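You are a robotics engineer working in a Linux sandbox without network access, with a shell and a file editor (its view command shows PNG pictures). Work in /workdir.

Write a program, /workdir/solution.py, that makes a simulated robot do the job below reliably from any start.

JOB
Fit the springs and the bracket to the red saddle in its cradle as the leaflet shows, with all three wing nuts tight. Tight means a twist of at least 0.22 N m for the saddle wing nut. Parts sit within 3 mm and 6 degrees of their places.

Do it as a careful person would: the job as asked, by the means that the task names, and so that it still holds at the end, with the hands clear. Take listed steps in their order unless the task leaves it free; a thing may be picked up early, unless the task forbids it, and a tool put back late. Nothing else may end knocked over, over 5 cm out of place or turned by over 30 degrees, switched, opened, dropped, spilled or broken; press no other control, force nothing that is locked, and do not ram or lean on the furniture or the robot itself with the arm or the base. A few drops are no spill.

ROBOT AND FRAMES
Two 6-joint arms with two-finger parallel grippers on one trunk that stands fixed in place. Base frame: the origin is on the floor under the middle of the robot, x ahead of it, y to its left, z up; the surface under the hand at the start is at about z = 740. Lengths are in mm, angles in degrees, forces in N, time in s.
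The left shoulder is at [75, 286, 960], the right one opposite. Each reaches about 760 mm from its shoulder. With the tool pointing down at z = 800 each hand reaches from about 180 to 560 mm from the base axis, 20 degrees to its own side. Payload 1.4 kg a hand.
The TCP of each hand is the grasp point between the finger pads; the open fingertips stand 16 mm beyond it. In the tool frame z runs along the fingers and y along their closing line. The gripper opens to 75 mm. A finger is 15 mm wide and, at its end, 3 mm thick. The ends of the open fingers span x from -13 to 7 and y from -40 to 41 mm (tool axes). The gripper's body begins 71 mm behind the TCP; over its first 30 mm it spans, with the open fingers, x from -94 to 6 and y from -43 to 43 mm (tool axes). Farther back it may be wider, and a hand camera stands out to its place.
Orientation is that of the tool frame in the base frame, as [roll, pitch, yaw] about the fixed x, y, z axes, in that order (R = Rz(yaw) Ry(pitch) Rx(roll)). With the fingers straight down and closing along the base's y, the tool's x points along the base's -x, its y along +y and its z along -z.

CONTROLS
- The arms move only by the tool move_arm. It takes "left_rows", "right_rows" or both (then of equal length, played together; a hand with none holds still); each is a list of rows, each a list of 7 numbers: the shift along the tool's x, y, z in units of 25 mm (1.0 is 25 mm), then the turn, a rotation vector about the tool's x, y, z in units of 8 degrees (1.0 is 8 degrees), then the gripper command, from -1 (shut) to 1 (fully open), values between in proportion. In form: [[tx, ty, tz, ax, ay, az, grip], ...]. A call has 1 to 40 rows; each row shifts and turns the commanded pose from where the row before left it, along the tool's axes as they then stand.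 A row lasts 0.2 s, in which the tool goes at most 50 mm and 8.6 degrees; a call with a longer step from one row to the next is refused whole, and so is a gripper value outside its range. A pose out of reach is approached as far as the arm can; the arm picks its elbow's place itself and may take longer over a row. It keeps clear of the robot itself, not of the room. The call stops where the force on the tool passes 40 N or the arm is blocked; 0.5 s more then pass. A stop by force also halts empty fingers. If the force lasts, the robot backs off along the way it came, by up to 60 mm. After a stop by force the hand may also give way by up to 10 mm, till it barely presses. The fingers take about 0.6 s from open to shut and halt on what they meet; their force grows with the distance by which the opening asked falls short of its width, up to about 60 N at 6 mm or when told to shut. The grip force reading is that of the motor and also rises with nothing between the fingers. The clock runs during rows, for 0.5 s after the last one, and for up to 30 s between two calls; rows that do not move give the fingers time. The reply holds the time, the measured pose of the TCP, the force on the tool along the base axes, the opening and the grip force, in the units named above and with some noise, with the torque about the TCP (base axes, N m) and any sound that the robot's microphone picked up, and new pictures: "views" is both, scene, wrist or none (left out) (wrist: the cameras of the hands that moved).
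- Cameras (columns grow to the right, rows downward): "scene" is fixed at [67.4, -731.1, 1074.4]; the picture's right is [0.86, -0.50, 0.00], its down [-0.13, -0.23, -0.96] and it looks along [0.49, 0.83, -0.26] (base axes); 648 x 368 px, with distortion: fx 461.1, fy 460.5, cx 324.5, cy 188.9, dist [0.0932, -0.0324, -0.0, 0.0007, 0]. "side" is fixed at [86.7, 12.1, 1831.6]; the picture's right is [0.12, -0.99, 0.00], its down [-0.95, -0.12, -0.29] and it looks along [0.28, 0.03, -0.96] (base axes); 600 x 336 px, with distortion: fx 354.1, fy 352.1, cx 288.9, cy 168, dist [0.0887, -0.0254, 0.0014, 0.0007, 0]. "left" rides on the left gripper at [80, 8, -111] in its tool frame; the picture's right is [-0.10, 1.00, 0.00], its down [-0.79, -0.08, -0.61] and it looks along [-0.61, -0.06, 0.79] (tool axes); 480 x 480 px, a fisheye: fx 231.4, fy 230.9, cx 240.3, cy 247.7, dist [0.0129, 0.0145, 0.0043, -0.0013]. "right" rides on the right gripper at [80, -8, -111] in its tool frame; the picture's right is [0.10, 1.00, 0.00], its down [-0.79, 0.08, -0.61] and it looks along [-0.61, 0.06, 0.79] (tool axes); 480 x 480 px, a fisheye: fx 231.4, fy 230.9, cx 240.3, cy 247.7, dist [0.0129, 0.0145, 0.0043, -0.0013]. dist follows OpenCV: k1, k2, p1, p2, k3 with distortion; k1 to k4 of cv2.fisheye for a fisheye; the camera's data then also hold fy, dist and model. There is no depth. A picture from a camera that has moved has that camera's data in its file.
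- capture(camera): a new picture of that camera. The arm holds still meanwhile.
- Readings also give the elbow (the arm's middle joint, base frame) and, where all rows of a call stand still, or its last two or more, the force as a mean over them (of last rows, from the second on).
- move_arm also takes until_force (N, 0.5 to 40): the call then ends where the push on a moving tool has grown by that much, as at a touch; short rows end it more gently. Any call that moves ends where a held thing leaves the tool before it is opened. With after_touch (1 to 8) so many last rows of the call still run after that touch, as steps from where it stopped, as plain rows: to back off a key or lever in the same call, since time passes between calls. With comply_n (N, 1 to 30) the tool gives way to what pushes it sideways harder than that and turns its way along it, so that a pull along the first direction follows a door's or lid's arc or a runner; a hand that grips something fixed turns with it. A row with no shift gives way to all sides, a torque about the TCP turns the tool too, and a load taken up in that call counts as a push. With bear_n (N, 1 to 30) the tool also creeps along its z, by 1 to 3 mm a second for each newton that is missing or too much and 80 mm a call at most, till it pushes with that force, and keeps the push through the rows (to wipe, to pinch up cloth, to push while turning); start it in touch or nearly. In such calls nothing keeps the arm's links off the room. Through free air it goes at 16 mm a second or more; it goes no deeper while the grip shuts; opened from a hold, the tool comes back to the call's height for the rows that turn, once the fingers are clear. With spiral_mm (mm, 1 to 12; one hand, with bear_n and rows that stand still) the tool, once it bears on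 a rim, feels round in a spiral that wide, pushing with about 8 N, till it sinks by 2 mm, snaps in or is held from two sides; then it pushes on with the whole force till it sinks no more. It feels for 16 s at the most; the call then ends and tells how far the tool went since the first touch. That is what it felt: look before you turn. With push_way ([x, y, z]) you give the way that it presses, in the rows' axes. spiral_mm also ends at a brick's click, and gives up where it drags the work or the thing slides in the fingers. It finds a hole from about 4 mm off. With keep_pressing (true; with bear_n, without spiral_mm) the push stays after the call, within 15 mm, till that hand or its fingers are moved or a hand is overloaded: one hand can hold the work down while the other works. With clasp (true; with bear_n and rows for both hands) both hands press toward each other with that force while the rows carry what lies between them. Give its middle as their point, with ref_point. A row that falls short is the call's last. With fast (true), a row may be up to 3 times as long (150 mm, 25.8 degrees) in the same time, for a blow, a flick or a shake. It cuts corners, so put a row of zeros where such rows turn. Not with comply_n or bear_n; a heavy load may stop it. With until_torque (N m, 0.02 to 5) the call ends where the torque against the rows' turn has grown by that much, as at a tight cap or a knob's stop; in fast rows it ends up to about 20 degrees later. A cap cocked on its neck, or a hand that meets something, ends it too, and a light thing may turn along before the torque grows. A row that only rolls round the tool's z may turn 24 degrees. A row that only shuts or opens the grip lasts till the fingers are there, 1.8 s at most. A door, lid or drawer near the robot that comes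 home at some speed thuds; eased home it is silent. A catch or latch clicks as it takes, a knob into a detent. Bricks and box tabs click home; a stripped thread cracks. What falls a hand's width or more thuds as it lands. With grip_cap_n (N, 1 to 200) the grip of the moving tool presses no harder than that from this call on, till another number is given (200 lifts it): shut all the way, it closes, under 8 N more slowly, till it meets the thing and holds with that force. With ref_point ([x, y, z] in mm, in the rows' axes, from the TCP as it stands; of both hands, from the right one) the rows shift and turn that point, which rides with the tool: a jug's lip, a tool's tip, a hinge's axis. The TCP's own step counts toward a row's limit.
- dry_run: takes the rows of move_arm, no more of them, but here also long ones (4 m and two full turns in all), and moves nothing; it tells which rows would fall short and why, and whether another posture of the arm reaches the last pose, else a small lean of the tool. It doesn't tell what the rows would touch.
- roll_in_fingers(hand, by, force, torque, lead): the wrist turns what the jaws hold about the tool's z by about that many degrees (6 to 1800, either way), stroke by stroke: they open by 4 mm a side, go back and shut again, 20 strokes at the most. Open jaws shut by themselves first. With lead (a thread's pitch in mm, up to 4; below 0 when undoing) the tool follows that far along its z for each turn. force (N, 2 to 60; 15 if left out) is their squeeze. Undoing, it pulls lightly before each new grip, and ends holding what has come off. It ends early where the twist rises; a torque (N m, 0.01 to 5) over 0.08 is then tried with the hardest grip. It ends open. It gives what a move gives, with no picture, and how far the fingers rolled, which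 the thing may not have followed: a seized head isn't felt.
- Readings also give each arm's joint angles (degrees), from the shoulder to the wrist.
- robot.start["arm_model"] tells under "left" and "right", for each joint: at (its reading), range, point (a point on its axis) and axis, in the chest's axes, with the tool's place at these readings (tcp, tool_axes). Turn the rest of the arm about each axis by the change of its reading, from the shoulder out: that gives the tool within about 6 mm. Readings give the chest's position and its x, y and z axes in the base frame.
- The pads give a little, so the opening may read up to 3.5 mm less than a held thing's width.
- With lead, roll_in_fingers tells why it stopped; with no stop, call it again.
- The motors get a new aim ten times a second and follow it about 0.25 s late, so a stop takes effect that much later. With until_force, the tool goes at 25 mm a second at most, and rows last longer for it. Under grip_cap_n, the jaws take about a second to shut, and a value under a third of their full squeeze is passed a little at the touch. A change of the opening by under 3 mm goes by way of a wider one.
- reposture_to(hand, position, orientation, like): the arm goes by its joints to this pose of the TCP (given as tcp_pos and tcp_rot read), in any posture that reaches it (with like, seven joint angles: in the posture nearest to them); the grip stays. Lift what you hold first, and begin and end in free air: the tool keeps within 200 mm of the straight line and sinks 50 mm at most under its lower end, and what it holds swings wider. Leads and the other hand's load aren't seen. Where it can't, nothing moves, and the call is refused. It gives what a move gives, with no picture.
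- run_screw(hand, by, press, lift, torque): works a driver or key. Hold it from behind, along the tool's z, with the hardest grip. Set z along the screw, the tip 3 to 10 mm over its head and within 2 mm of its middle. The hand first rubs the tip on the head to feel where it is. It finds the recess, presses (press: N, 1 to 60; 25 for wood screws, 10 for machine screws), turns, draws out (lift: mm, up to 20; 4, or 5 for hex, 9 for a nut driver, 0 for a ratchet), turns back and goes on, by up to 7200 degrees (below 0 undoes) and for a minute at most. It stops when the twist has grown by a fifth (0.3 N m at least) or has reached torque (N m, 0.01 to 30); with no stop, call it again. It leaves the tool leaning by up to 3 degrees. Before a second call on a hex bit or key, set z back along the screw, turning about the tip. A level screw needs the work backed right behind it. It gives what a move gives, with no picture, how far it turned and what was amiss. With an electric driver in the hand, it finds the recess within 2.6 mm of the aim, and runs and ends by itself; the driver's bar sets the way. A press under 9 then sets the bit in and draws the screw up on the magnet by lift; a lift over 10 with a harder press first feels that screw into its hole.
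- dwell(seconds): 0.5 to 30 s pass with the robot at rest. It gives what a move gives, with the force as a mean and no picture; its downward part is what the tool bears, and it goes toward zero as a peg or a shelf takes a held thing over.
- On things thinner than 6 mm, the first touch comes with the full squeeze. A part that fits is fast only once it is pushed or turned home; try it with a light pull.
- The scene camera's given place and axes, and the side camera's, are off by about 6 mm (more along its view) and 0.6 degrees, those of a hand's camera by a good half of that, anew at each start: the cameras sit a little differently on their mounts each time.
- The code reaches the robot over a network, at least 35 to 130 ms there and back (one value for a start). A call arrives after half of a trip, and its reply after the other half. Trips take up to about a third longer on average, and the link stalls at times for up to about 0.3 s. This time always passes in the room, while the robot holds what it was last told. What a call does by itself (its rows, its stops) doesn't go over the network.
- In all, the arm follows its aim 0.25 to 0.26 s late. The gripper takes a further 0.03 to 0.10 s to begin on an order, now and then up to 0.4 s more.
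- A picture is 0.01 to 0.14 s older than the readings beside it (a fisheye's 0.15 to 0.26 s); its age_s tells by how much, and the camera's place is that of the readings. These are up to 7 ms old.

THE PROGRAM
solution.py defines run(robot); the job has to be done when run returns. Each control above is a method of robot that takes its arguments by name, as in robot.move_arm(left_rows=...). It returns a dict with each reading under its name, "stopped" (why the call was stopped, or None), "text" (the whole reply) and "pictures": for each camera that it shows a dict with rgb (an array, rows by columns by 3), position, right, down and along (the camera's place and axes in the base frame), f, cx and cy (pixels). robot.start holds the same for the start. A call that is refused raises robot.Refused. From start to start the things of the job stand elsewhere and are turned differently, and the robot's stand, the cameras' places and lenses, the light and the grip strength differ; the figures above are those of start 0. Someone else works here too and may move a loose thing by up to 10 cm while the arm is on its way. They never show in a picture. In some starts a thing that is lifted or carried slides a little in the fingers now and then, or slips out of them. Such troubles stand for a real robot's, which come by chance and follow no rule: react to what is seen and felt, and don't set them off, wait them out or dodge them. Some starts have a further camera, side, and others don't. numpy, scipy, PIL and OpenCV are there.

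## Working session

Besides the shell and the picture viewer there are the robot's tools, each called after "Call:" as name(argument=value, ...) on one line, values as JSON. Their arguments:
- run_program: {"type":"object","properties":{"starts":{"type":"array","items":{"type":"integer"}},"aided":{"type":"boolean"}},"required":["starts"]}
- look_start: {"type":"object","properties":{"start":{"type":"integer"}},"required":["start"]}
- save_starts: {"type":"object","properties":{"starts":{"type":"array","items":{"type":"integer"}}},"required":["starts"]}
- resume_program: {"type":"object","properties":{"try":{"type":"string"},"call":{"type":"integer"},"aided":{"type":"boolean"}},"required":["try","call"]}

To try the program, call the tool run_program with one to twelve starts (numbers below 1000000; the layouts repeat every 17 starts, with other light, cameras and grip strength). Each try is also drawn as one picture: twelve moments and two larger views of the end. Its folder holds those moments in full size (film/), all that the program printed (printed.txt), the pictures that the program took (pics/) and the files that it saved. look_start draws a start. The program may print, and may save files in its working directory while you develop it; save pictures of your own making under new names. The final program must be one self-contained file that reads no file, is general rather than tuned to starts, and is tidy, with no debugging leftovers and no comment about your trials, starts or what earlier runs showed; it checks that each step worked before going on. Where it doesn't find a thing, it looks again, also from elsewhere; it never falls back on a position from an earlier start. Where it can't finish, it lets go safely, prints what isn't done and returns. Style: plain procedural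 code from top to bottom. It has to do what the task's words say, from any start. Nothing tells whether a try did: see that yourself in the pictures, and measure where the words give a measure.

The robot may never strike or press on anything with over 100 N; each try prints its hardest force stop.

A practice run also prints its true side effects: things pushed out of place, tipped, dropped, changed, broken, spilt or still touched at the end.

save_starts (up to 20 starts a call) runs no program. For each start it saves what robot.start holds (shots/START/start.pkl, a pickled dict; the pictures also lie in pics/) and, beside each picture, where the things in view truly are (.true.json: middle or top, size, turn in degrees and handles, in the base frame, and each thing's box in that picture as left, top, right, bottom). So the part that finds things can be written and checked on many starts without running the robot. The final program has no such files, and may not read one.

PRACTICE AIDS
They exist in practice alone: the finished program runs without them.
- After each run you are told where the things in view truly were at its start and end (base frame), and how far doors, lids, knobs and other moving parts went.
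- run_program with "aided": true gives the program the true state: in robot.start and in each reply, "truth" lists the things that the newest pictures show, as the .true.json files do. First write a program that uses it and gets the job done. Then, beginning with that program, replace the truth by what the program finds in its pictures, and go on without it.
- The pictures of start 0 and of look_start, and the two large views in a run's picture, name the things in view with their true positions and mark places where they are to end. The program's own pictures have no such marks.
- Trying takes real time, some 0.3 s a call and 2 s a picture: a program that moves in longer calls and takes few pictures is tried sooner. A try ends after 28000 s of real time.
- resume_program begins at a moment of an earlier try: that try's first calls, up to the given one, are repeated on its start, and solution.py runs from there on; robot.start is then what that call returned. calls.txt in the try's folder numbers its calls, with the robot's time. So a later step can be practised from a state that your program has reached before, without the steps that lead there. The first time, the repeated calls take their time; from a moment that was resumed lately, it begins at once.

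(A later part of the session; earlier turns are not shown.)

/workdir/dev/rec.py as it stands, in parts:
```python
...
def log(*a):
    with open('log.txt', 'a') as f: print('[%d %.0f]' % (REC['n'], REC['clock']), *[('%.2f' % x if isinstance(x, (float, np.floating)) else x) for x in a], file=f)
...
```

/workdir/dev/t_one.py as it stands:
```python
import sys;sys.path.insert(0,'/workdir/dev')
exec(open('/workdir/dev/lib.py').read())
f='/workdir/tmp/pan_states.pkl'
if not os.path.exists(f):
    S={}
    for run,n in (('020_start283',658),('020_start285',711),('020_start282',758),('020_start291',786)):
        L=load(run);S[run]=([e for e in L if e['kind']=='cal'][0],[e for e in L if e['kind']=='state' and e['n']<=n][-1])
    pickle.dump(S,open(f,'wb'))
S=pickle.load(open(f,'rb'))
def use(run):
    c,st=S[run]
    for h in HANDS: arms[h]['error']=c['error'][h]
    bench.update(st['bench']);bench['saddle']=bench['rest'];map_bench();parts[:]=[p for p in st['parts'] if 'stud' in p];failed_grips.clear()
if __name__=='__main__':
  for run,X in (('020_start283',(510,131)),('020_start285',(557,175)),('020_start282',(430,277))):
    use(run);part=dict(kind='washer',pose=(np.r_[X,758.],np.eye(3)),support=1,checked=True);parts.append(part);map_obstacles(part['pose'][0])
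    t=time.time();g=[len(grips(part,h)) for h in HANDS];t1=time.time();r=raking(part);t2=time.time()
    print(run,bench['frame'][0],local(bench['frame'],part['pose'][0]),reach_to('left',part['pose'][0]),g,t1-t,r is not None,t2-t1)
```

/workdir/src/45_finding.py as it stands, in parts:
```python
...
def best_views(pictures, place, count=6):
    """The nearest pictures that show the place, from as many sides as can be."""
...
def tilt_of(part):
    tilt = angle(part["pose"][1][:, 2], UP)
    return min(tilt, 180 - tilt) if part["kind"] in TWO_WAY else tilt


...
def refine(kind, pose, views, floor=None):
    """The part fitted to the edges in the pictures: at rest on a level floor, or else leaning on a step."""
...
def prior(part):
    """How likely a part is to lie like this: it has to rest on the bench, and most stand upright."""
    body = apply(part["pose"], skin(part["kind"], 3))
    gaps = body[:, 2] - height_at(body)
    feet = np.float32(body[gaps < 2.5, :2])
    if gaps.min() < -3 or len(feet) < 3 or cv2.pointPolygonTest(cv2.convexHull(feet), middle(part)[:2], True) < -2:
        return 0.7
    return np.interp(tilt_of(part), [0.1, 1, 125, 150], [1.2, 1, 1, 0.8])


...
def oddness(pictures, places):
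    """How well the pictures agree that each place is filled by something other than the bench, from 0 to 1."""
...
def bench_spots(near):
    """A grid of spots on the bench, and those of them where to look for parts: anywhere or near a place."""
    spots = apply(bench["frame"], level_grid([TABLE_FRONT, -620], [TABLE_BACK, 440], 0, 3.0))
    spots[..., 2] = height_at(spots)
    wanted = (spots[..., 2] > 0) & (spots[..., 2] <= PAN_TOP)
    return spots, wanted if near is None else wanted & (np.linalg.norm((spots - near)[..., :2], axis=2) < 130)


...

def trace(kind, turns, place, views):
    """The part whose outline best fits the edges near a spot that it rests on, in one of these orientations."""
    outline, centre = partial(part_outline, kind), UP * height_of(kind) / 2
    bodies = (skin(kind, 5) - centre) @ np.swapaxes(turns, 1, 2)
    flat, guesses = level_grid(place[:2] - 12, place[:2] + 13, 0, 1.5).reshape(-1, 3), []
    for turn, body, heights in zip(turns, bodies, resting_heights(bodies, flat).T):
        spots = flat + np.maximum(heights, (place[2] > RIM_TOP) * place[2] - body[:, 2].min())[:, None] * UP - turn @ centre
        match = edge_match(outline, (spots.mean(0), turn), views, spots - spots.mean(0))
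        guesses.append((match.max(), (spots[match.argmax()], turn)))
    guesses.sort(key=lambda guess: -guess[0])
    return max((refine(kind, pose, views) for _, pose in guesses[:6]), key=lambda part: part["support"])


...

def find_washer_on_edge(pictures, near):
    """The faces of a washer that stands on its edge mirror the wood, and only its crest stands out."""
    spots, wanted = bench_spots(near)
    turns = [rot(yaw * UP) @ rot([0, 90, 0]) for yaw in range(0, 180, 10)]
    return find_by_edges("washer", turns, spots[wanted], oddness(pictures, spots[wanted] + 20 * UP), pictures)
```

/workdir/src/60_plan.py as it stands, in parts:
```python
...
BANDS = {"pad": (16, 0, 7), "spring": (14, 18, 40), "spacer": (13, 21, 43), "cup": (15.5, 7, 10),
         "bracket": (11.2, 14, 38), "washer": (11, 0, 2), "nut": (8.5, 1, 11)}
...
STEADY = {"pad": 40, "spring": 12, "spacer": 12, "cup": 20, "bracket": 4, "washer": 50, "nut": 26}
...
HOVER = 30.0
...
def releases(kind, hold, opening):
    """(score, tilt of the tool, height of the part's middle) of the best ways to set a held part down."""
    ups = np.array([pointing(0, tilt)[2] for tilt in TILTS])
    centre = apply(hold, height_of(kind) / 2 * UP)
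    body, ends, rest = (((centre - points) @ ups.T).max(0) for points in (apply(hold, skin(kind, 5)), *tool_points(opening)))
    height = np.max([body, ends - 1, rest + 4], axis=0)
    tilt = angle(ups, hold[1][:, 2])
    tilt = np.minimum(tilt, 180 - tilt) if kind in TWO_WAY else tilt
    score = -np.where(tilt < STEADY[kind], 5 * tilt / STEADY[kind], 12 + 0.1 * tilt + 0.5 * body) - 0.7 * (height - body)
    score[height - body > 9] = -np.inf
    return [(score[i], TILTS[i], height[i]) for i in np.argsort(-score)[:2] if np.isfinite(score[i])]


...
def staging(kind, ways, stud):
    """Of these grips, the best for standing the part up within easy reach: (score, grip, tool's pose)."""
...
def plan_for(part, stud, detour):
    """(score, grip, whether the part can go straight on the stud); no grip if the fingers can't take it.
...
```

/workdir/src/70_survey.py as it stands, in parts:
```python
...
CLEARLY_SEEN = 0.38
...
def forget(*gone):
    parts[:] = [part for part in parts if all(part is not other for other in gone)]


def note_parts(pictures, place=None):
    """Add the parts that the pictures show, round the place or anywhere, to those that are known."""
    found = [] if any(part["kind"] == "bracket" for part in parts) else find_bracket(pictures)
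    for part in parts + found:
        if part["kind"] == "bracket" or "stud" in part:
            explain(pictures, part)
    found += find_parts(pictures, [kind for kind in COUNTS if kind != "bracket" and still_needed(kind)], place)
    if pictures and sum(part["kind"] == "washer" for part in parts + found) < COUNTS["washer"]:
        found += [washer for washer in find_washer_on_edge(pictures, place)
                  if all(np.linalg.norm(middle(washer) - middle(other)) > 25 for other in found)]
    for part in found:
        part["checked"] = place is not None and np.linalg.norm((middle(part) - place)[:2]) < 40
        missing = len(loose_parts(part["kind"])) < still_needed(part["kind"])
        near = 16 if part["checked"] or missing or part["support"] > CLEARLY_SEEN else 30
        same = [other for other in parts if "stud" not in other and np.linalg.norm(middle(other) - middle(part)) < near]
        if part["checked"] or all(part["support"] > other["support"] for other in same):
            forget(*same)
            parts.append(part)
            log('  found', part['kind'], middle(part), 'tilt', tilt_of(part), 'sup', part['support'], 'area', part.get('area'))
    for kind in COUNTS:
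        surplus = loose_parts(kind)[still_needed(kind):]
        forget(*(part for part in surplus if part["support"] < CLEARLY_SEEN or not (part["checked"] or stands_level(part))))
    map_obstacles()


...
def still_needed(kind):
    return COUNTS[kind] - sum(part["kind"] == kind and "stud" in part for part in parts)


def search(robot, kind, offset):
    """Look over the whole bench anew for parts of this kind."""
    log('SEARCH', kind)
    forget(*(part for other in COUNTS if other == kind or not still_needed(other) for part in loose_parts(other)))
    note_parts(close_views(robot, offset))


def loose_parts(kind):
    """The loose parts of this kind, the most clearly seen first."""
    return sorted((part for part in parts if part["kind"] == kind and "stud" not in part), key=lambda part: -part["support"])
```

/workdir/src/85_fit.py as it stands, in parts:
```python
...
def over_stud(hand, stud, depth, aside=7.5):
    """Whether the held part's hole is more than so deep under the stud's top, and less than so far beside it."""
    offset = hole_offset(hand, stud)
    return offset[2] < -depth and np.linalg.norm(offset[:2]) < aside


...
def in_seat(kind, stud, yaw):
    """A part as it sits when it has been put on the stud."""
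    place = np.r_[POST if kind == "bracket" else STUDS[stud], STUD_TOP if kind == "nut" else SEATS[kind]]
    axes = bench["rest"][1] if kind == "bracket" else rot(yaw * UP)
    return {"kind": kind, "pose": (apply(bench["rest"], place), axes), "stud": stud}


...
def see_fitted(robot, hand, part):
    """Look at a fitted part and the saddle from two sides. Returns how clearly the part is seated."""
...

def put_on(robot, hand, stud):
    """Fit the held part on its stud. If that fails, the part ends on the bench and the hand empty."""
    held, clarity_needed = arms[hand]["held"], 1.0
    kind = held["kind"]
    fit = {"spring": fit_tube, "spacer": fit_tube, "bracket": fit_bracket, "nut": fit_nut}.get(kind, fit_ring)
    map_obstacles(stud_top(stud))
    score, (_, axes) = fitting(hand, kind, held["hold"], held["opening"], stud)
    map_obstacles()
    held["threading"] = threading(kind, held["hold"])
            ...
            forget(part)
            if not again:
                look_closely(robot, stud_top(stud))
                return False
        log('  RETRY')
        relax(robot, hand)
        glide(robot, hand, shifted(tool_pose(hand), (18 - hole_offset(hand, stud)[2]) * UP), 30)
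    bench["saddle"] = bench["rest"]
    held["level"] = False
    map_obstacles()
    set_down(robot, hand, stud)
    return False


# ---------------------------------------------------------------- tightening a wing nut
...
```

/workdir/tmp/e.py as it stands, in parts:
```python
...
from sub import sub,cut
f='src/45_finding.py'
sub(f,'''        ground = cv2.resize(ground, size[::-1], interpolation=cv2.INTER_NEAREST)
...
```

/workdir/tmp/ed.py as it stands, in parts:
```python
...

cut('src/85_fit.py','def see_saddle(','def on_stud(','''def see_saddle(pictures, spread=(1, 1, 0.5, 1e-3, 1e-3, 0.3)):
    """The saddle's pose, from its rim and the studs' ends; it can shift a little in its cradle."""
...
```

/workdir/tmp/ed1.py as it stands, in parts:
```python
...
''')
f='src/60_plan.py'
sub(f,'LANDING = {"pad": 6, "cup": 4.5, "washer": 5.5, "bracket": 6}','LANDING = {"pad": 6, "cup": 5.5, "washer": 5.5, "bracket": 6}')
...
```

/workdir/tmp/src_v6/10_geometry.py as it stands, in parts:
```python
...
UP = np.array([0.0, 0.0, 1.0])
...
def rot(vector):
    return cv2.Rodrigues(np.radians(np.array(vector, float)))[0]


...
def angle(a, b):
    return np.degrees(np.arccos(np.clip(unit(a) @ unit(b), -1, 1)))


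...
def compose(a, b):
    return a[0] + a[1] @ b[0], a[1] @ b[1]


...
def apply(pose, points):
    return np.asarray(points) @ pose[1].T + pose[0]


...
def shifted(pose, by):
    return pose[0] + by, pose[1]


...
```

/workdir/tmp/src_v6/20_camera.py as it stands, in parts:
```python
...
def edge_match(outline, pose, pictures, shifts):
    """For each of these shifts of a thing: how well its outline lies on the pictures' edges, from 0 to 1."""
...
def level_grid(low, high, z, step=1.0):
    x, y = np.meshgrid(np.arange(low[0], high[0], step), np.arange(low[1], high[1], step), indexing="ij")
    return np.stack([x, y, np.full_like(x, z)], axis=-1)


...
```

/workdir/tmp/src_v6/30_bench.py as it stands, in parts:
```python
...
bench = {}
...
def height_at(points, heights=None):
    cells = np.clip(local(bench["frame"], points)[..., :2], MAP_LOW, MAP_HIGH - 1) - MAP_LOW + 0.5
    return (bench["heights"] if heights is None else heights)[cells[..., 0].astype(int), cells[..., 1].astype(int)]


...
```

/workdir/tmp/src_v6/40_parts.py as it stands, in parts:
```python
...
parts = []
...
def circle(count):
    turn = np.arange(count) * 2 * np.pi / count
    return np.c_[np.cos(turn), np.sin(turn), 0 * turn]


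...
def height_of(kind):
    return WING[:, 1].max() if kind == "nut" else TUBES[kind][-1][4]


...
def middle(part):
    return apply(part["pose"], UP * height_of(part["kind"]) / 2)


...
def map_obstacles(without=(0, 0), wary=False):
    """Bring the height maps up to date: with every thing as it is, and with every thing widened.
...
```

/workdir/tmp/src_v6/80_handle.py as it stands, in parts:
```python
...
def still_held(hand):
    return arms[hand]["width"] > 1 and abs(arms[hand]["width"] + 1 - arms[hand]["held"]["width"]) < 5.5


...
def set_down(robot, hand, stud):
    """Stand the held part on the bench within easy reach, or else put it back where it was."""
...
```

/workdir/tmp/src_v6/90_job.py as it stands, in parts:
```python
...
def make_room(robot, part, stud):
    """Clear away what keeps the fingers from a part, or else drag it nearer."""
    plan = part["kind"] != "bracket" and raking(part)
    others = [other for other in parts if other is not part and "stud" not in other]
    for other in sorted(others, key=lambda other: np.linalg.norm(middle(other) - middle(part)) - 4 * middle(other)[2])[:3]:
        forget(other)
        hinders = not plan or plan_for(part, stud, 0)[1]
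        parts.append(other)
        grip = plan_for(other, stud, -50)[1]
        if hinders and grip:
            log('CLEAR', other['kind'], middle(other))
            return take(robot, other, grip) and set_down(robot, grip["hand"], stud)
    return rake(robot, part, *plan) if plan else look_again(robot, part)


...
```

```bash
cd /workdir && python - <<'EOF'
import sys;sys.path.insert(0,'dev');from sub import sub,cut
sub('src/85_fit.py','''    held["level"] = False
    map_obstacles()
    set_down(robot, hand, stud)
    return False
''','''    held["level"] = False
    slipped_here = kind != "nut" and not still_held(hand) and over_stud(hand, stud, -3 * HOVER, 15)
    map_obstacles()
    set_down(robot, hand, stud)
    return slipped_here and is_missing(kind) and fell_into_seat(robot, hand, in_seat(kind, stud, 0))
''')
sub('src/85_fit.py','''def put_on(robot, hand, stud):''','''def fell_into_seat(robot, hand, part):
    """Whether a part that slipped out of the fingers over its stud has gone down to its seat."""
    parts.append(part)
    if see_fitted(robot, hand, part) >= 1:
        return True
    forget(part)
    return False


def put_on(robot, hand, stud):''')
sub('src/70_survey.py','''        missing = len(loose_parts(part["kind"])) < still_needed(part["kind"])
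        near = 16 if part["checked"] or missing or part["support"] > CLEARLY_SEEN else 30''','''        near = 16 if part["checked"] or is_missing(part["kind"]) or part["support"] > CLEARLY_SEEN else 30''')
sub('src/70_survey.py','''def search(robot, kind, offset):''','''def is_missing(kind):
    return len(loose_parts(kind)) < still_needed(kind)


def search(robot, kind, offset):''')
sub('src/45_finding.py','''    return np.interp(tilt_of(part), [0.1, 1, 125, 150], [1.2, 1, 1, 0.8])''','''    return np.interp(tilt_of(part), [0.1, 1, 125, 150], [1.2, 1, 1, 1.1 if part["kind"] == "cup" else 0.8])''')
cut('src/45_finding.py','def trace(kind',None,'''def find_washer_on_edge(pictures, near):
    """A list with a washer that stands on its edge, if any. Its faces mirror the wood, and only its crest stands out."""
    spots, wanted = bench_spots(near)
    spots = spots[wanted][np.ptp(height_at(spots[wanted, None] + 9 * circle(4)), axis=1) == 0]
    crests, shifts = oddness(pictures, spots + 20 * UP), level_grid([-10, -10], [11, 11], 0).reshape(-1, 3)
    turns = [rot(yaw * UP) @ rot([0, 90, 0]) for yaw in range(0, 180, 10)]
    for _ in range(4):
        views = best_views(pictures, spots[crests.argmax()], 4) if crests.max(initial=0) > 0.1 else []
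        if len(views) < 2:
            break
        place = spots[crests.argmax()]
        poses = [(place - turn[:, 2] + BANDS["washer"][0] * UP, turn) for turn in turns]
        match = np.array([edge_match(partial(part_outline, "washer"), pose, views, shifts) for pose in poses])
        turn, shift = np.unravel_index(match.argmax(), match.shape)
        part = refine("washer", shifted(poses[turn], shifts[shift]), views)
        log('  by edges', place, crests.max(), match.max(), middle(part), part['support'])
        if part["support"] > 0.33:
            return [part]
        crests = crests * (np.linalg.norm(spots - place, axis=1) > 12)
    return []


''')
sub('src/60_plan.py','''    score = -np.where(tilt < STEADY[kind], 5 * tilt / STEADY[kind], 12 + 0.1 * tilt + 0.5 * body) - 0.7 * (height - body)
''','''    toppling = 12 + 0.1 * tilt + 0.5 * body + 20 * (tilt > 100)
    score = -np.where(tilt < STEADY[kind], 5 * tilt / STEADY[kind], toppling) - 0.7 * (height - body)
''')
sub('src/90_job.py','''    others = [other for other in parts if other is not part and "stud" not in other]
''','''    others = [other for other in parts if "stud" not in other and 0 < np.linalg.norm(middle(other) - middle(part)) < 200]
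''')
EOF
grep -h "CLEAR" -B1 runs/01[4-9]*/log.txt | sed 's/  */ /g' | cut -c1-90 | head -20; grep -h "PLAN cup" runs/020_start291/log.txt | sed 's/  */ /g' | cut -c1-120 | head -12
cat > /tmp/t.py <<'EOF'
exec(open('/workdir/dev/t_one.py').read().split("if __name__")[0])
use('020_start291')
for kind in sys.argv[1].split(','):
  for xy in ((0,-300),(-130,-100),(60,-450)):
    X=apply(bench['frame'],[*xy,0.]);X[2]=height_at(X)+height_of(kind)
    part=dict(kind=kind,pose=(X,rot([180,0,0])),support=1,checked=True);parts.append(part);t=time.time()
    s,g,d=plan_for(part,0,8.5)
    if g:
        tool=staging(kind,[g],0)[2];end=compose(tool,g['hold'])
        print(kind,X,round(s,1),g['hand'],'grip',round(g['score'],1),'lean',np.degrees(np.arcsin(-g['tool'][1][2,0])).round(),'release lean',np.degrees(np.arcsin(-tool[1][2,0])).round(),'end tilt',angle(end[1][:,2],UP).round(),round(time.time()-t,1))
    else: print(kind,X,None)
    parts.pop()
EOF
export OMP_NUM_THREADS=1 OPENBLAS_NUM_THREADS=1; (timeout 60 python /tmp/t.py cup,pad & timeout 60 python /tmp/t.py nut; wait)
```

```text
[64 140] PLAN pad [738.93 -82.57 746.5 ] r 712.89 tilt 0.00
[64 140] CLEAR spacer [634.03 -62.97 770.5 ]
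--
[147 364] PLAN pad 2 [738.77 -82.97 746.5 ] tilt 0.00
[147 364] CLEAR spacer [634. -63.59 770.5 ]
[662 1655] PLAN cup 0 [365.25 -82.53 745. ] tilt 0.00 left grip 7.92 lean 22.50 w 31.00 True 12.15
[688 1719] PLAN cup 0 [436.87 -12.33 757. ] tilt 0.00 left grip 9.08 lean 22.50 w 31.00 True 13.30
[715 1778] PLAN cup 0 [522.68 114.47 763.75] tilt 0.25 left grip 10.25 lean 25.00 w 31.00 True 14.39
[751 1854] PLAN cup 1 [ 571.08 -326.03 745. ] tilt 0.00 right grip 10.77 lean 5.00 w 31.00 False 9.35
[760 1886] PLAN cup 1 [ 571.74 -325.16 745. ] tilt 0.00 right grip 10.74 lean 5.00 w 31.00 False 9.33
[786 1943] PLAN cup 1 [ 527.88 -236.91 755.13] tilt 179.20 right grip 9.61 lean 0.00 w 31.00 False -30.42
[812 2008] PLAN cup 1 [ 400.26 -147.16 754. ] tilt 0.00 left grip 7.64 lean 20.00 w 31.00 True 12.20
[838 2083] PLAN cup 1 [ 399.87 -150.53 754.27] tilt 178.89 right grip 8.71 lean 0.00 w 31.00 False -37.33
[864 2144] PLAN cup 1 [ 397.92 -147.67 754.25] tilt 178.76 right grip 8.71 lean 0.00 w 31.00 False -43.34
[890 2205] PLAN cup 1 [ 396.49 -146.27 754. ] tilt 0.00 left grip 7.46 lean 17.50 w 31.00 True 12.21
nut [ 517.4  -208.28  772.  ] -19.4 right grip 8.3 lean -33.0 release lean 50.0 end tilt 98.0 1.0
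nut [387.4   -8.28 763.  ] -22.4 left grip 6.3 lean 58.0 release lean -45.0 end tilt 77.0 1.1
nut [ 577.4  -358.28  763.  ] -19.9 right grip 8.4 lean 40.0 release lean -40.0 end tilt 100.0 0.8
cup [ 517.4  -208.28  759.  ] -26.1 right grip 5.6 lean -33.0 release lean 50.0 end tilt 98.0 0.8
cup [387.4   -8.28 750.  ] -23.1 left grip 0.8 lean 75.0 release lean -40.0 end tilt 65.0 1.1
cup [ 577.4  -358.28  750.  ] -27.2 right grip 4.6 lean -35.0 release lean 50.0 end tilt 95.0 0.7
pad [ 517.4  -208.28  762.  ] -21.9 right grip 9.5 lean 48.0 release lean -42.0 end tilt 90.0 1.2
pad [387.4   -8.28 753.  ] -20.5 left grip 6.7 lean 60.0 release lean -42.0 end tilt 77.0 1.4
pad [ 577.4  -358.28  753.  ] -22.4 right grip 9.8 lean 40.0 release lean -42.0 end tilt 97.0 1.1
```

```bash
cd /workdir && python - <<'EOF'
import sys;sys.path.insert(0,'dev');from sub import sub,cut
sub('src/60_plan.py','20 * (tilt > 100)','np.interp(tilt, [85, 115], [0, 20])')
EOF
cat src/10_geometry.py src/20_camera.py
```

```text
from contextlib import suppress
from functools import cache, partial
from itertools import product

import cv2
import numpy as np
from scipy.linalg import block_diag
from scipy.spatial.transform import Rotation

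HANDS = ("left", "right")
UP = np.array([0.0, 0.0, 1.0])


# ---------------------------------------------------------------- geometry
# A pose is a pair (position, rotation matrix). Lengths are in mm, angles in degrees.

def unit(v):
    return v / (np.linalg.norm(v, axis=-1, keepdims=True) + 1e-12)


def rot(vector):
    return cv2.Rodrigues(np.radians(np.array(vector, float)))[0]


def rotvec(matrix):
    return Rotation.from_matrix(matrix).as_rotvec(degrees=True)


def angle(a, b):
    return np.degrees(np.arccos(np.clip(unit(a) @ unit(b), -1, 1)))


def swing(a, b):
    """The shortest rotation that takes direction a to direction b."""
    return rot(unit(np.cross(a, b) + [1e-9, 0, 0]) * angle(a, b))


def compose(a, b):
    return a[0] + a[1] @ b[0], a[1] @ b[1]


def invert(pose):
    return -pose[1].T @ pose[0], pose[1].T


def apply(pose, points):
    return np.asarray(points) @ pose[1].T + pose[0]


def local(pose, points):
    return (np.asarray(points) - pose[0]) @ pose[1]


def shifted(pose, by):
    return pose[0] + by, pose[1]


def turned(pose, vector, about):
    turn = rot(vector)
    return about + turn @ (pose[0] - about), turn @ pose[1]


def yaw_of(pose):
    return np.degrees(np.arctan2(pose[1][1, 0], pose[1][0, 0]))


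@cache
def pointing(yaw, tilt, roll=0):
    """Tool axes: fingers down, leaning by tilt toward the heading yaw, then rolled."""
    return rot([0, 0, yaw]) @ rot([0, 180 - tilt, 0]) @ rot([0, 0, roll])


# ---------------------------------------------------------------- kinematics
# Joints: base turn, shoulder, elbow, wrist pitch, wrist side, roll.

BASE = {"left": np.array([60.0, 300.0, 960.0]), "right": np.array([60.0, -300.0, 960.0])}
SHOULDER, UPPER_ARM, FOREARM, ELBOW_BEND, WRIST = 20.0, 264.0, 252.24, 13.761, 74.0
TOOL = np.array([44.0, 0.0, 166.3])
JOINT_LOW = np.array([-58.0, -45.0, 19.0, -87.0, -86.0, -117.0])
JOINT_HIGH = np.array([58.0, 116.0, 172.0, 87.0, 86.0, 117.0])
LINK_WEIGHT = np.array([12.8, 8.8, 4.5, 3.4, 6.9])


def chain(hand, q):
    """The tool's pose, and a point on and the direction of each joint's axis."""
    plane = rot([0, 0, q[0]])
    pitch = np.radians([q[1], q[1] + q[2] - ELBOW_BEND, q[1] + q[2] + q[3]])
    links = np.outer(np.sin(pitch), plane[:, 0]) + np.outer(np.cos(pitch), UP)
    points = np.cumsum([BASE[hand], SHOULDER * plane[:, 0], UPPER_ARM * links[0],
                        FOREARM * links[1], WRIST * links[2], np.zeros(3)], axis=0)
    wrist = plane @ rot([0, q[1] + q[2] + q[3], 0])
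    tool = wrist @ rot([q[4], 0, 0]) @ rot([0, 0, q[5]])
    axes = np.array([UP, plane[:, 1], plane[:, 1], plane[:, 1], wrist[:, 0], tool[:, 2]])
    return (points[5] + tool @ TOOL, tool), points, axes


def forward(hand, q):
    return chain(hand, q)[0]


def inverse(hand, pose):
    """Joint angles for one pose or a stack of them; out of reach, the elbow leaves its range."""
    position, tool = pose
    w = position - tool @ TOOL - BASE[hand]
    turn = np.arctan2(w[..., 1], w[..., 0])
    cos, sin = np.cos(turn)[..., None], np.sin(turn)[..., None]
    out = cos * tool[..., 0, :] + sin * tool[..., 1, :]
    side = cos * tool[..., 1, :] - sin * tool[..., 0, :]
    pitch = np.arctan2(out[..., 2], tool[..., 2, 2]) % (2 * np.pi)
    u = np.hypot(w[..., 0], w[..., 1]) - SHOULDER - WRIST * np.sin(pitch)
    v = w[..., 2] - WRIST * np.cos(pitch)
    stretch = (u * u + v * v - UPPER_ARM ** 2 - FOREARM ** 2) / (2 * UPPER_ARM * FOREARM)
    bend = np.arccos(np.clip(stretch, -1, 1))
    shoulder = np.arctan2(u, v) - np.arctan2(FOREARM * np.sin(bend), UPPER_ARM + FOREARM * np.cos(bend))
    elbow = bend + np.radians(ELBOW_BEND)
    return np.degrees(np.stack([turn, shoulder, elbow - np.maximum(stretch - 1, 0), pitch - shoulder - elbow,
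                                -np.arcsin(np.clip(side[..., 2], -1, 1)),
                                np.arctan2(side[..., 0], side[..., 1])], axis=-1))


def gravity_torque(hand, q):
    """The torque (N m) that the arm's weight puts on each joint."""
    (_, tool), points, axes = chain(hand, q)
    centres = np.vstack([(points[1:5] + points[2:6]) / 2, points[5] + tool @ [5, 0, 70]])
    borne = np.triu(np.ones((6, 5)), -1) * LINK_WEIGHT
    lever = borne @ centres - borne.sum(1)[:, None] * points
    return (lever[:, 0] * axes[:, 1] - lever[:, 1] * axes[:, 0]) / 1000


# ---------------------------------------------------------------- true hand and camera poses
# The readings come from the motors. Each arm's errors are one vector: six joint offsets, six
# flexes (degrees per N m), six backlashes, the camera's shift and turn on its mount, and the
# shift and lean of the whole arm.

MOUNT = {"left": (np.array([80.3, 8.0, -111.0]), rot([-28.44, -31.36, 91.78])),
         "right": (np.array([80.3, -8.0, -111.0]), rot([-30.56, -27.70, 81.11]))}
USUAL_ERROR = np.r_[np.zeros(6), 0, 0.057, 0.048, 0.46, 1.15, 0, 0.13, 0.02, 0, 0, 0.06, 0.05, np.zeros(10), -1.1]
ERROR_SPREAD = np.r_[0.4, 0.4, 0.4, 4, 4, 4, 1e-3, 0.01, 0.01, 0.04, 0.15, 1e-3,
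                     0.02, 0.01, 1e-3, 1e-3, 0.01, 0.01, 4, 2.5, 4, 0.3, 0.3, 0.3, 50, 50, 50, 0.25, 0.5]
MIDDLE_POSTURE = np.array([0.0, 25, 85, 70, 0, 0])
TIP = 16.0
FULL_OPENING = 75.0
# Cuts through a finger, as (z, x of its front, x of its back, thickness).
FINGER_SECTIONS = [(TIP, 5.6, -6.5, 3.0), (-4, 6.0, -23, 6.4), (-42, 7.0, -55, 19.0), (-60, 8.0, -70, 21.5)]

arms = {hand: {"error": USUAL_ERROR.copy(), "slack": 0, "trim": 0, "moves": 0, "opening": FULL_OPENING, "held": None} for hand in HANDS}


def true_stand(hand, error):
    """The move that takes the whole arm from where it is read to where it stands."""
    return shifted(turned((np.zeros(3), np.eye(3)), [*error[27:], 0], BASE[hand]), error[24:27])


def true_tool(hand, q, slack, error):
    """slack tells, from -1 to 1, where in its backlash each motor stands."""
    bent = q + error[:6] + error[6:12] * gravity_torque(hand, q) - error[12:18] * slack
    return compose(true_stand(hand, error), forward(hand, bent))


def true_mount(hand, error):
    return MOUNT[hand][0] + error[18:21], rot(error[21:24]) @ MOUNT[hand][1]


def project(picture, points, camera=None):
    x = local(camera or picture["camera"], points)
    r = np.hypot(x[..., 0], x[..., 1]) + 1e-9
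    theta = np.arctan2(r, x[..., 2])
    scale = theta * np.polyval(picture["lens"], theta * theta) / r
    return picture["middle"] + picture["focus"] * scale[..., None] * x[..., :2]


def lens_rays(picture, pixels):
    """Directions, in the camera's own axes, in which these pixels look."""
    xy = (pixels - picture["middle"]) / picture["focus"]
    bent = np.linalg.norm(xy, axis=-1, keepdims=True) + 1e-9
    theta = bent
    for _ in range(6):
        theta = bent / np.polyval(picture["lens"], theta * theta)
    return np.concatenate([np.sin(theta) * xy / bent, np.cos(theta)], axis=-1)


def on_level(picture, pixels, z):
    eye, axes = picture["camera"]
    rays = lens_rays(picture, np.asarray(pixels, float)) @ axes.T
    return eye + rays * (z - eye[2]) / np.minimum(rays[..., 2:], -1e-3)


def sample(image, pixels, method=cv2.INTER_LINEAR):
    pixels = np.asarray(pixels, np.float32)
    if pixels.ndim == 2:
        return np.concatenate([cv2.remap(image, pixels[None, first:first + 30000], None, method)[0]
                               for first in range(0, len(pixels), 30000)])
    return cv2.remap(image, pixels, None, method)


def colours(picture, pixels, method=cv2.INTER_LINEAR):
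    return sample(picture["smooth"], pixels, method) / np.float32(255 * 128)


def open_view(picture):
    """Mask of the pixels that show the room and not the gripper or the lens's rim."""
    mask = np.zeros(picture["rgb"].shape[:2], np.uint8)
    cv2.circle(mask, tuple(int(v) for v in picture["middle"]), int(1.1 * picture["focus"][0]), 1, -1)
    mount = true_mount(picture["hand"], arms[picture["hand"]]["error"])
    pieces = [[(x, y, -58) for x in (8, -90) for y in np.linspace(-60, 60, 9)]
              + [(8, -60, -100), (8, 60, -100), (-10, -45, -190), (-10, 45, -190)]]
    for side in (-1, 1):
        for pair in zip(FINGER_SECTIONS, FINGER_SECTIONS[1:]):
            pieces.append([(x, side * (picture["width"] / 2 + y), z)
                           for z, front, back, thick in pair for x in (front, back) for y in (0, thick)])
    for corners in pieces:
        hull = cv2.convexHull(np.int32(16 * project(picture, np.array(corners), mount)))
        cv2.fillConvexPoly(mask, hull, 0, shift=4)
    return cv2.erode(mask, np.ones((3, 3)), borderValue=0)


def locate_picture(picture):
    hand = picture["hand"]
    error = arms[hand]["error"]
    picture["tool"] = true_tool(hand, picture["q"], picture["slack"], error)
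    picture["camera"] = compose(picture["tool"], true_mount(hand, error))
    picture["open"] = open_view(picture)


def make_picture(hand, shot, q, slack, width):
    picture = {"hand": hand, "q": q, "slack": slack, "width": width, "rgb": shot["rgb"],
               "smooth": cv2.GaussianBlur(np.uint16(shot["rgb"]) * 128, (0, 0), 0.6),
               "middle": np.array([shot["cx"], shot["cy"]]), "focus": np.array([shot["f"], shot["fy"]]),
               "lens": np.r_[np.asarray(shot["dist"])[::-1], 1.0]}
    locate_picture(picture)
    return picture


# ---------------------------------------------------------------- fitting outlines to pictures
# An outline is a list of (points, tangents, outward directions, channel). The channel tells that
# the thing is "dark", "grey" or "red" against its surroundings; with "colour" any change counts as an edge.
# The picture is averaged along each tangent, so that long ones blur a spring's coils away.

def polyline(corners, spacing):
    """Evenly spread points along a line through the corners, and their tangents."""
    corners = np.array(corners, float)
    points, tangents = [], []
    for a, b in zip(corners, corners[1:]):
        n = max(1, int(round(np.linalg.norm(b - a) / spacing)))
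        points.append(a + (np.arange(n)[:, None] + 0.5) / n * (b - a))
        tangents.append(np.tile(unit(b - a), (n, 1)))
    return np.vstack(points), np.vstack(tangents)


def pictured_edges(outline, pose, pictures):
    """For each piece of the outline in each picture: the picture, the points, their pixels, how these
    move with the points, the outward normals there, and a gauge of the edges' strength."""
    for picture in pictures:
        for points, tangents, outward, channel in outline(local(pose, picture["camera"][0])):
            if len(points):
                points = apply(pose, points)
                pixels = project(picture, points[:, None] + np.vstack([np.zeros(3), 0.05 * np.eye(3)]))
                slope = (pixels[:, 1:] - pixels[:, :1]) / 0.05
                along, out = (np.einsum("ni,nij->nj", way @ pose[1].T, slope) for way in (tangents, outward))
                normal = unit(along[:, ::-1] * [1, -1])
                normal *= np.where((out * normal).sum(1, keepdims=True) < 0, -1, 1)
                yield picture, points, pixels[:, :1], slope, normal, partial(edge_strength, picture, along, normal, channel)


def edge_strength(picture, along, normal, channel, pixels):
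    inner, outer = (sum(colours(picture, pixels + (side * normal + way * along)[:, None], cv2.INTER_CUBIC)
                        for way in (-1, 0, 1)) / 3 for side in (-0.5, 0.5))
    if channel == "red":
        return (inner - outer) @ [1.5, -2.5, 0.8]
    if channel == "grey":
        return np.log((outer + 0.1) / (inner + 0.1)) @ [1, 0, -1]
    if channel == "dark":
        return np.log((outer @ [0.5, 0.5, 0] + 0.3) / (inner @ [0.5, 0.5, 0] + 0.3))
    return np.linalg.norm(inner - outer, axis=2) / (inner.mean((1, 2))[:, None] + 0.3)


def find_edges(picture, pixels, normal, gauge, reach):
    """For each pixel: how far off its edge lies along the normal, and how strong it is."""
    offsets = np.arange(-reach - 1, reach + 1.01, 0.5)
    line = pixels + offsets[:, None] * normal[:, None]
    drop, visible = gauge(line[:, 1:-1]), sample(picture["open"], line, cv2.INTER_NEAREST)
    before, peak, after = drop[:, :-2], drop[:, 1:-1], drop[:, 2:]
    merit = np.where((peak >= before) & (peak > after), np.maximum(peak, 0), 0) * visible[:, :-4] * visible[:, 4:]
    best = (np.arange(len(pixels)), (np.sqrt(merit) * np.exp(-0.5 * (offsets[2:-2] / reach) ** 2)).argmax(1))
    fine = 0.25 * (before[best] - after[best]) / np.minimum(before[best] - 2 * peak[best] + after[best], -1e-6)
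    return offsets[2:-2][best[1]] + np.clip(fine, -0.25, 0.25), np.where(visible[:, len(offsets) // 2] > 0, merit[best], np.nan)


def edge_match(outline, pose, pictures, shifts):
    """For each of these shifts of a thing: how well its outline lies on the pictures' edges, from 0 to 1."""
    found, total = np.zeros(len(shifts)), 0
    for picture, _, pixels, slope, _, gauge in pictured_edges(outline, pose, pictures):
        moved = pixels + shifts @ slope
        visible = sample(cv2.erode(picture["open"], np.ones((3, 3))), moved, cv2.INTER_NEAREST)
        found, total = found + (np.sqrt(np.clip(gauge(moved) / 0.3, 0, 1)) * visible).sum(0), total + visible.sum(0)
    return found / np.maximum(total, 20)


def fit_pose(outline, pose, pictures, spread, reaches, prior=None, axes=(np.eye(3), np.eye(3))):
    """Move a thing till its outline lies on the pictures' edges.

    outline(eye) gives the outline in the thing's frame. spread tells how far the thing may shift
    and turn from the prior pose, along and about the given axes. Returns the pose and the share of the
    visible outline that lies on an edge."""
    prior = prior or pose
    hold = block_diag(*axes).T / np.array(spread, float)[:, None]
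    support = 0.0
    for reach in reaches:
        rows, misses = [hold], [hold @ np.r_[prior[0] - pose[0], rotvec(prior[1] @ pose[1].T)]]
        found = total = 0
        for picture, points, pixels, slope, normal, gauge in pictured_edges(outline, pose, pictures):
            miss, strength = find_edges(picture, pixels, normal, gauge, reach)
            slope = np.einsum("nij,nj->ni", slope, normal)
            trust = np.clip(np.nan_to_num(strength) / 0.12 - 0.15, 0, 1)
            weight = trust / np.sqrt(1 + (miss / (0.3 * reach)) ** 2) / (0.4 * reach)
            rows.append(weight[:, None] * np.c_[slope, np.radians(np.cross(points - pose[0], slope))])
            misses.append(weight * miss)
            found += (np.sqrt(trust) * np.exp(-miss ** 2)).sum()
            total += np.isfinite(strength).sum()
        step = np.linalg.lstsq(np.vstack(rows), np.concatenate(misses), rcond=None)[0]
        pose = pose[0] + step[:3], rot(step[3:]) @ pose[1]
        support = found / max(total, 20)
    return pose, support


def spot(outline, pose, centre, picture, reach, give, held=False):
    """Find a thing in one picture, within reach of where it is expected: (pose, support).

    give tells how far it may have turned about its own axes. One picture doesn't tell the distance, so
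    the thing is taken to be about as high as expected. A held thing may have slid down between the fingers."""
    centre = apply(pose, centre)
    axes = swing(UP, centre - picture["camera"][0])
    shifts = level_grid([-reach] * 2, [reach + 0.1] * 2, 0, 0.75).reshape(-1, 3) @ axes.T
    unlikely = 0.12 * (shifts ** 2).sum(1) / reach ** 2 + 0.01 * held * (shifts @ picture["tool"][1][:, 1]) ** 2
    best = (edge_match(outline, pose, [picture], shifts) - unlikely).argmax()
    found, own = shifted(pose, shifts[best]), local(pose, centre)
    for reaches in ([4, 3, 2], [2, 1.5]):
        found, support = fit_pose(outline, found, [picture], [2, 2, 1e-3, *give], reaches, (found[0], pose[1]), (axes, pose[1]))
        slides = np.outer(np.arange(-15, 15, 0.2), axes[:, 2])
        x, y, z = (apply(found, own) + slides - centre).T
        cost = x * x + y * y + np.where(held & (z < 0), 3 * np.log(1 + z * z / 2), (3 - 1.5 * held) * z * z)
        found = shifted(found, slides[cost.argmin()])
    return found, support


# ---------------------------------------------------------------- self-calibration

def finger_outline(width):
    outline = []
    for side in (-1, 1):
        corners = np.array([(-35, 0.95, -18), (-15.8, 0.65, 4.5), (-6.3, 0.15, TIP), (5.5, 0.15, TIP),
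                            (5.5, 2.83, TIP), (5.65, 6.25, -4)])
        corners[:, 1] = side * (corners[:, 1] + width / 2)
        points, tangents = polyline(corners, 2.0)
        outward = side * np.cross(tangents, [-0.6, 0, 0.8])
        outline.append((points, tangents, outward, "dark"))
    return outline


def fingertips_seen(pictures):
    """Where the middle between the open fingertips lies in the frame of their hand's camera."""
    bare = dict(pictures[0], camera=MOUNT[pictures[0]["hand"]], open=np.ones_like(pictures[0]["open"]),
                smooth=np.sort([picture["smooth"] for picture in pictures], axis=0)[int(0.7 * len(pictures))])
    outline = finger_outline(FULL_OPENING)
    pose, _ = fit_pose(lambda eye: outline, (np.zeros(3), np.eye(3)), [bare],
                       [5, 3, 5, 0.3, 0.3, 0.3], [24, 18, 14, 10, 6, 4, 2, 1.5])
    return local(bare["camera"], apply(pose, [0, 0, TIP]))


def level_grid(low, high, z, step=1.0):
    x, y = np.meshgrid(np.arange(low[0], high[0], step), np.arange(low[1], high[1], step), indexing="ij")
    return np.stack([x, y, np.full_like(x, z)], axis=-1)


def bench_features(picture):
    """SIFT features of the picture laid flat on the bench: their rays, looks and rough places."""
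    eye = picture["camera"][0]
    grid = level_grid(eye[:2] - [150, 350], eye[:2] + [400, 350], BOARD_TOP)
    pixels = project(picture, grid)
    flat = np.uint8(sample(picture["rgb"], pixels, cv2.INTER_CUBIC) @ np.float32([0, 0.4, 0.6]))
    mask = sample(cv2.erode(picture["open"], np.ones((19, 19))), pixels, cv2.INTER_NEAREST)
    sift = cv2.SIFT_create(1500, contrastThreshold=0.015)
    spots = {spot.pt: cv2.KeyPoint(*spot.pt, spot.size, 0, 0, spot.octave)
             for spot in sift.detect(flat, mask) if spot.size < 14}
    spots, looks = sift.compute(flat, list(spots.values()))
    if len(spots) < 10:
        return None
    places = grid[0, 0] + np.array([(spot.pt[1], spot.pt[0], 0) for spot in spots])
    return unit(local(picture["camera"], places)), np.sqrt(looks / looks.sum(1, keepdims=True)), np.float32(places)


def match_features(pictures):
    """Pairs of picture numbers, and the two rays that see the same spot in them."""
    features = [(i, f) for i, f in enumerate(map(bench_features, pictures)) if f]
    pairs, rays = [], []
    for n, (i, a) in enumerate(features):
        for j, b in features[:n]:
            apart = np.maximum(np.abs(a[2][:, :1] - b[2][:, 0]), np.abs(a[2][:, 1:2] - b[2][:, 1])) > 80
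            unlike = 1 - a[1] @ b[1].T + apart
            best = unlike.argmin(1)
            first, second = np.partition(unlike, 1, axis=1)[:, :2].T
            good = (unlike.min(0)[best] == first) & (first < 0.09) & (first < 0.56 * second)
            pairs += [(i, j)] * int(good.sum())
            rays.append(np.stack([a[0][good], b[0][best[good]]], axis=1))
    return np.array(pairs), np.vstack(rays)


def calibrate(pictures, matches, scales, surface=None):
    """Find both arms' errors, so that the fingertips are where they are seen and rays to the same
    spot meet; with surface, which gives the bench's height at any place, they meet on the bench.
    Returns the pictures that agree with the others."""
    tips = {hand: fingertips_seen([p for p in pictures if p["hand"] == hand]) for hand in HANDS}
    pairs, rays = matches

    def sight_lines(errors):
        cameras = [compose(true_tool(p["hand"], p["q"], p["slack"], errors[p["hand"]]),
                           true_mount(p["hand"], errors[p["hand"]])) for p in pictures]
        return (np.array([camera[0] for camera in cameras])[pairs],
                (np.array([camera[1] for camera in cameras])[pairs] @ rays[..., None])[..., 0])

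    def landings(eyes, seen, z):
        return eyes + seen * (z - eyes[..., 2:]) / seen[..., 2:]

    def misfits(x):
        errors = dict(zip(HANDS, x.reshape(2, -1)))
        eyes, seen = sight_lines(errors)
        baseline = unit(eyes[:, :1] - eyes[:, 1:])
        normals = np.cross(baseline, seen)
        gaps = (normals[:, 0] * seen[:, 1]).sum(1) / np.sqrt((normals ** 2).sum((1, 2))) * pictures[0]["focus"][0]
        parallax = (np.diff(landings(eyes, seen, levels), axis=1) * baseline).sum((1, 2)) * seen[:, :, 2].prod(1)
        fingers = [local(true_mount(hand, errors[hand]), [0, 0, TIP]) - tips[hand] for hand in HANDS]
        drift = [true_tool(hand, MIDDLE_POSTURE, 0, errors[hand])[0] - forward(hand, MIDDLE_POSTURE)[0]
                 for hand in HANDS]
        return np.r_[gaps, parallax[flat], np.ravel(fingers) / 0.1, np.ravel(drift) / 5,
                     ((x.reshape(2, -1) - USUAL_ERROR) / ERROR_SPREAD).ravel()]

    x = np.concatenate([arms[hand]["error"] for hand in HANDS])
    levels, flat = 0.0, np.zeros(len(pairs), bool)
    if surface:
        eyes, seen = sight_lines(dict(zip(HANDS, x.reshape(2, -1))))
        levels = surface(landings(eyes, seen, BOARD_TOP).mean(1))[:, None, None]
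        apart = np.linalg.norm(np.diff(landings(eyes, seen, levels), axis=1), axis=(1, 2))
        flat = (levels.ravel() < BOARD_TOP + 7) & (apart < 1 + 0.05 * np.linalg.norm(eyes[:, 0] - eyes[:, 1], axis=1))
    count = len(pairs) + flat.sum()
    free = np.flatnonzero(np.tile(ERROR_SPREAD, 2) > 2e-3)
    for scale in scales:
        now = misfits(x)
        slopes = np.array([(misfits(x + 0.01 * np.eye(len(x))[k]) - now) / 0.01 for k in free]).T
        weight, step = np.ones(len(now)), np.zeros(len(free))
        for _ in range(5):
            gaps = (now + slopes @ step)[:count]
            weight[:count] = 1 / (1 + (gaps / scale) ** 2) / (1 + scale) ** 2
            step = np.linalg.solve((slopes.T * weight) @ slopes, -slopes.T @ (now * weight))
        x[free] += step
    for hand, error in zip(HANDS, x.reshape(2, -1)):
        arms[hand]["error"] = error
    for picture in pictures:
        locate_picture(picture)
    gaps = np.abs(gaps[:len(pairs)])
    return [p for i, p in enumerate(pictures) if np.median(np.r_[gaps[(pairs == i).any(1)], 0]) < 1.5]
```

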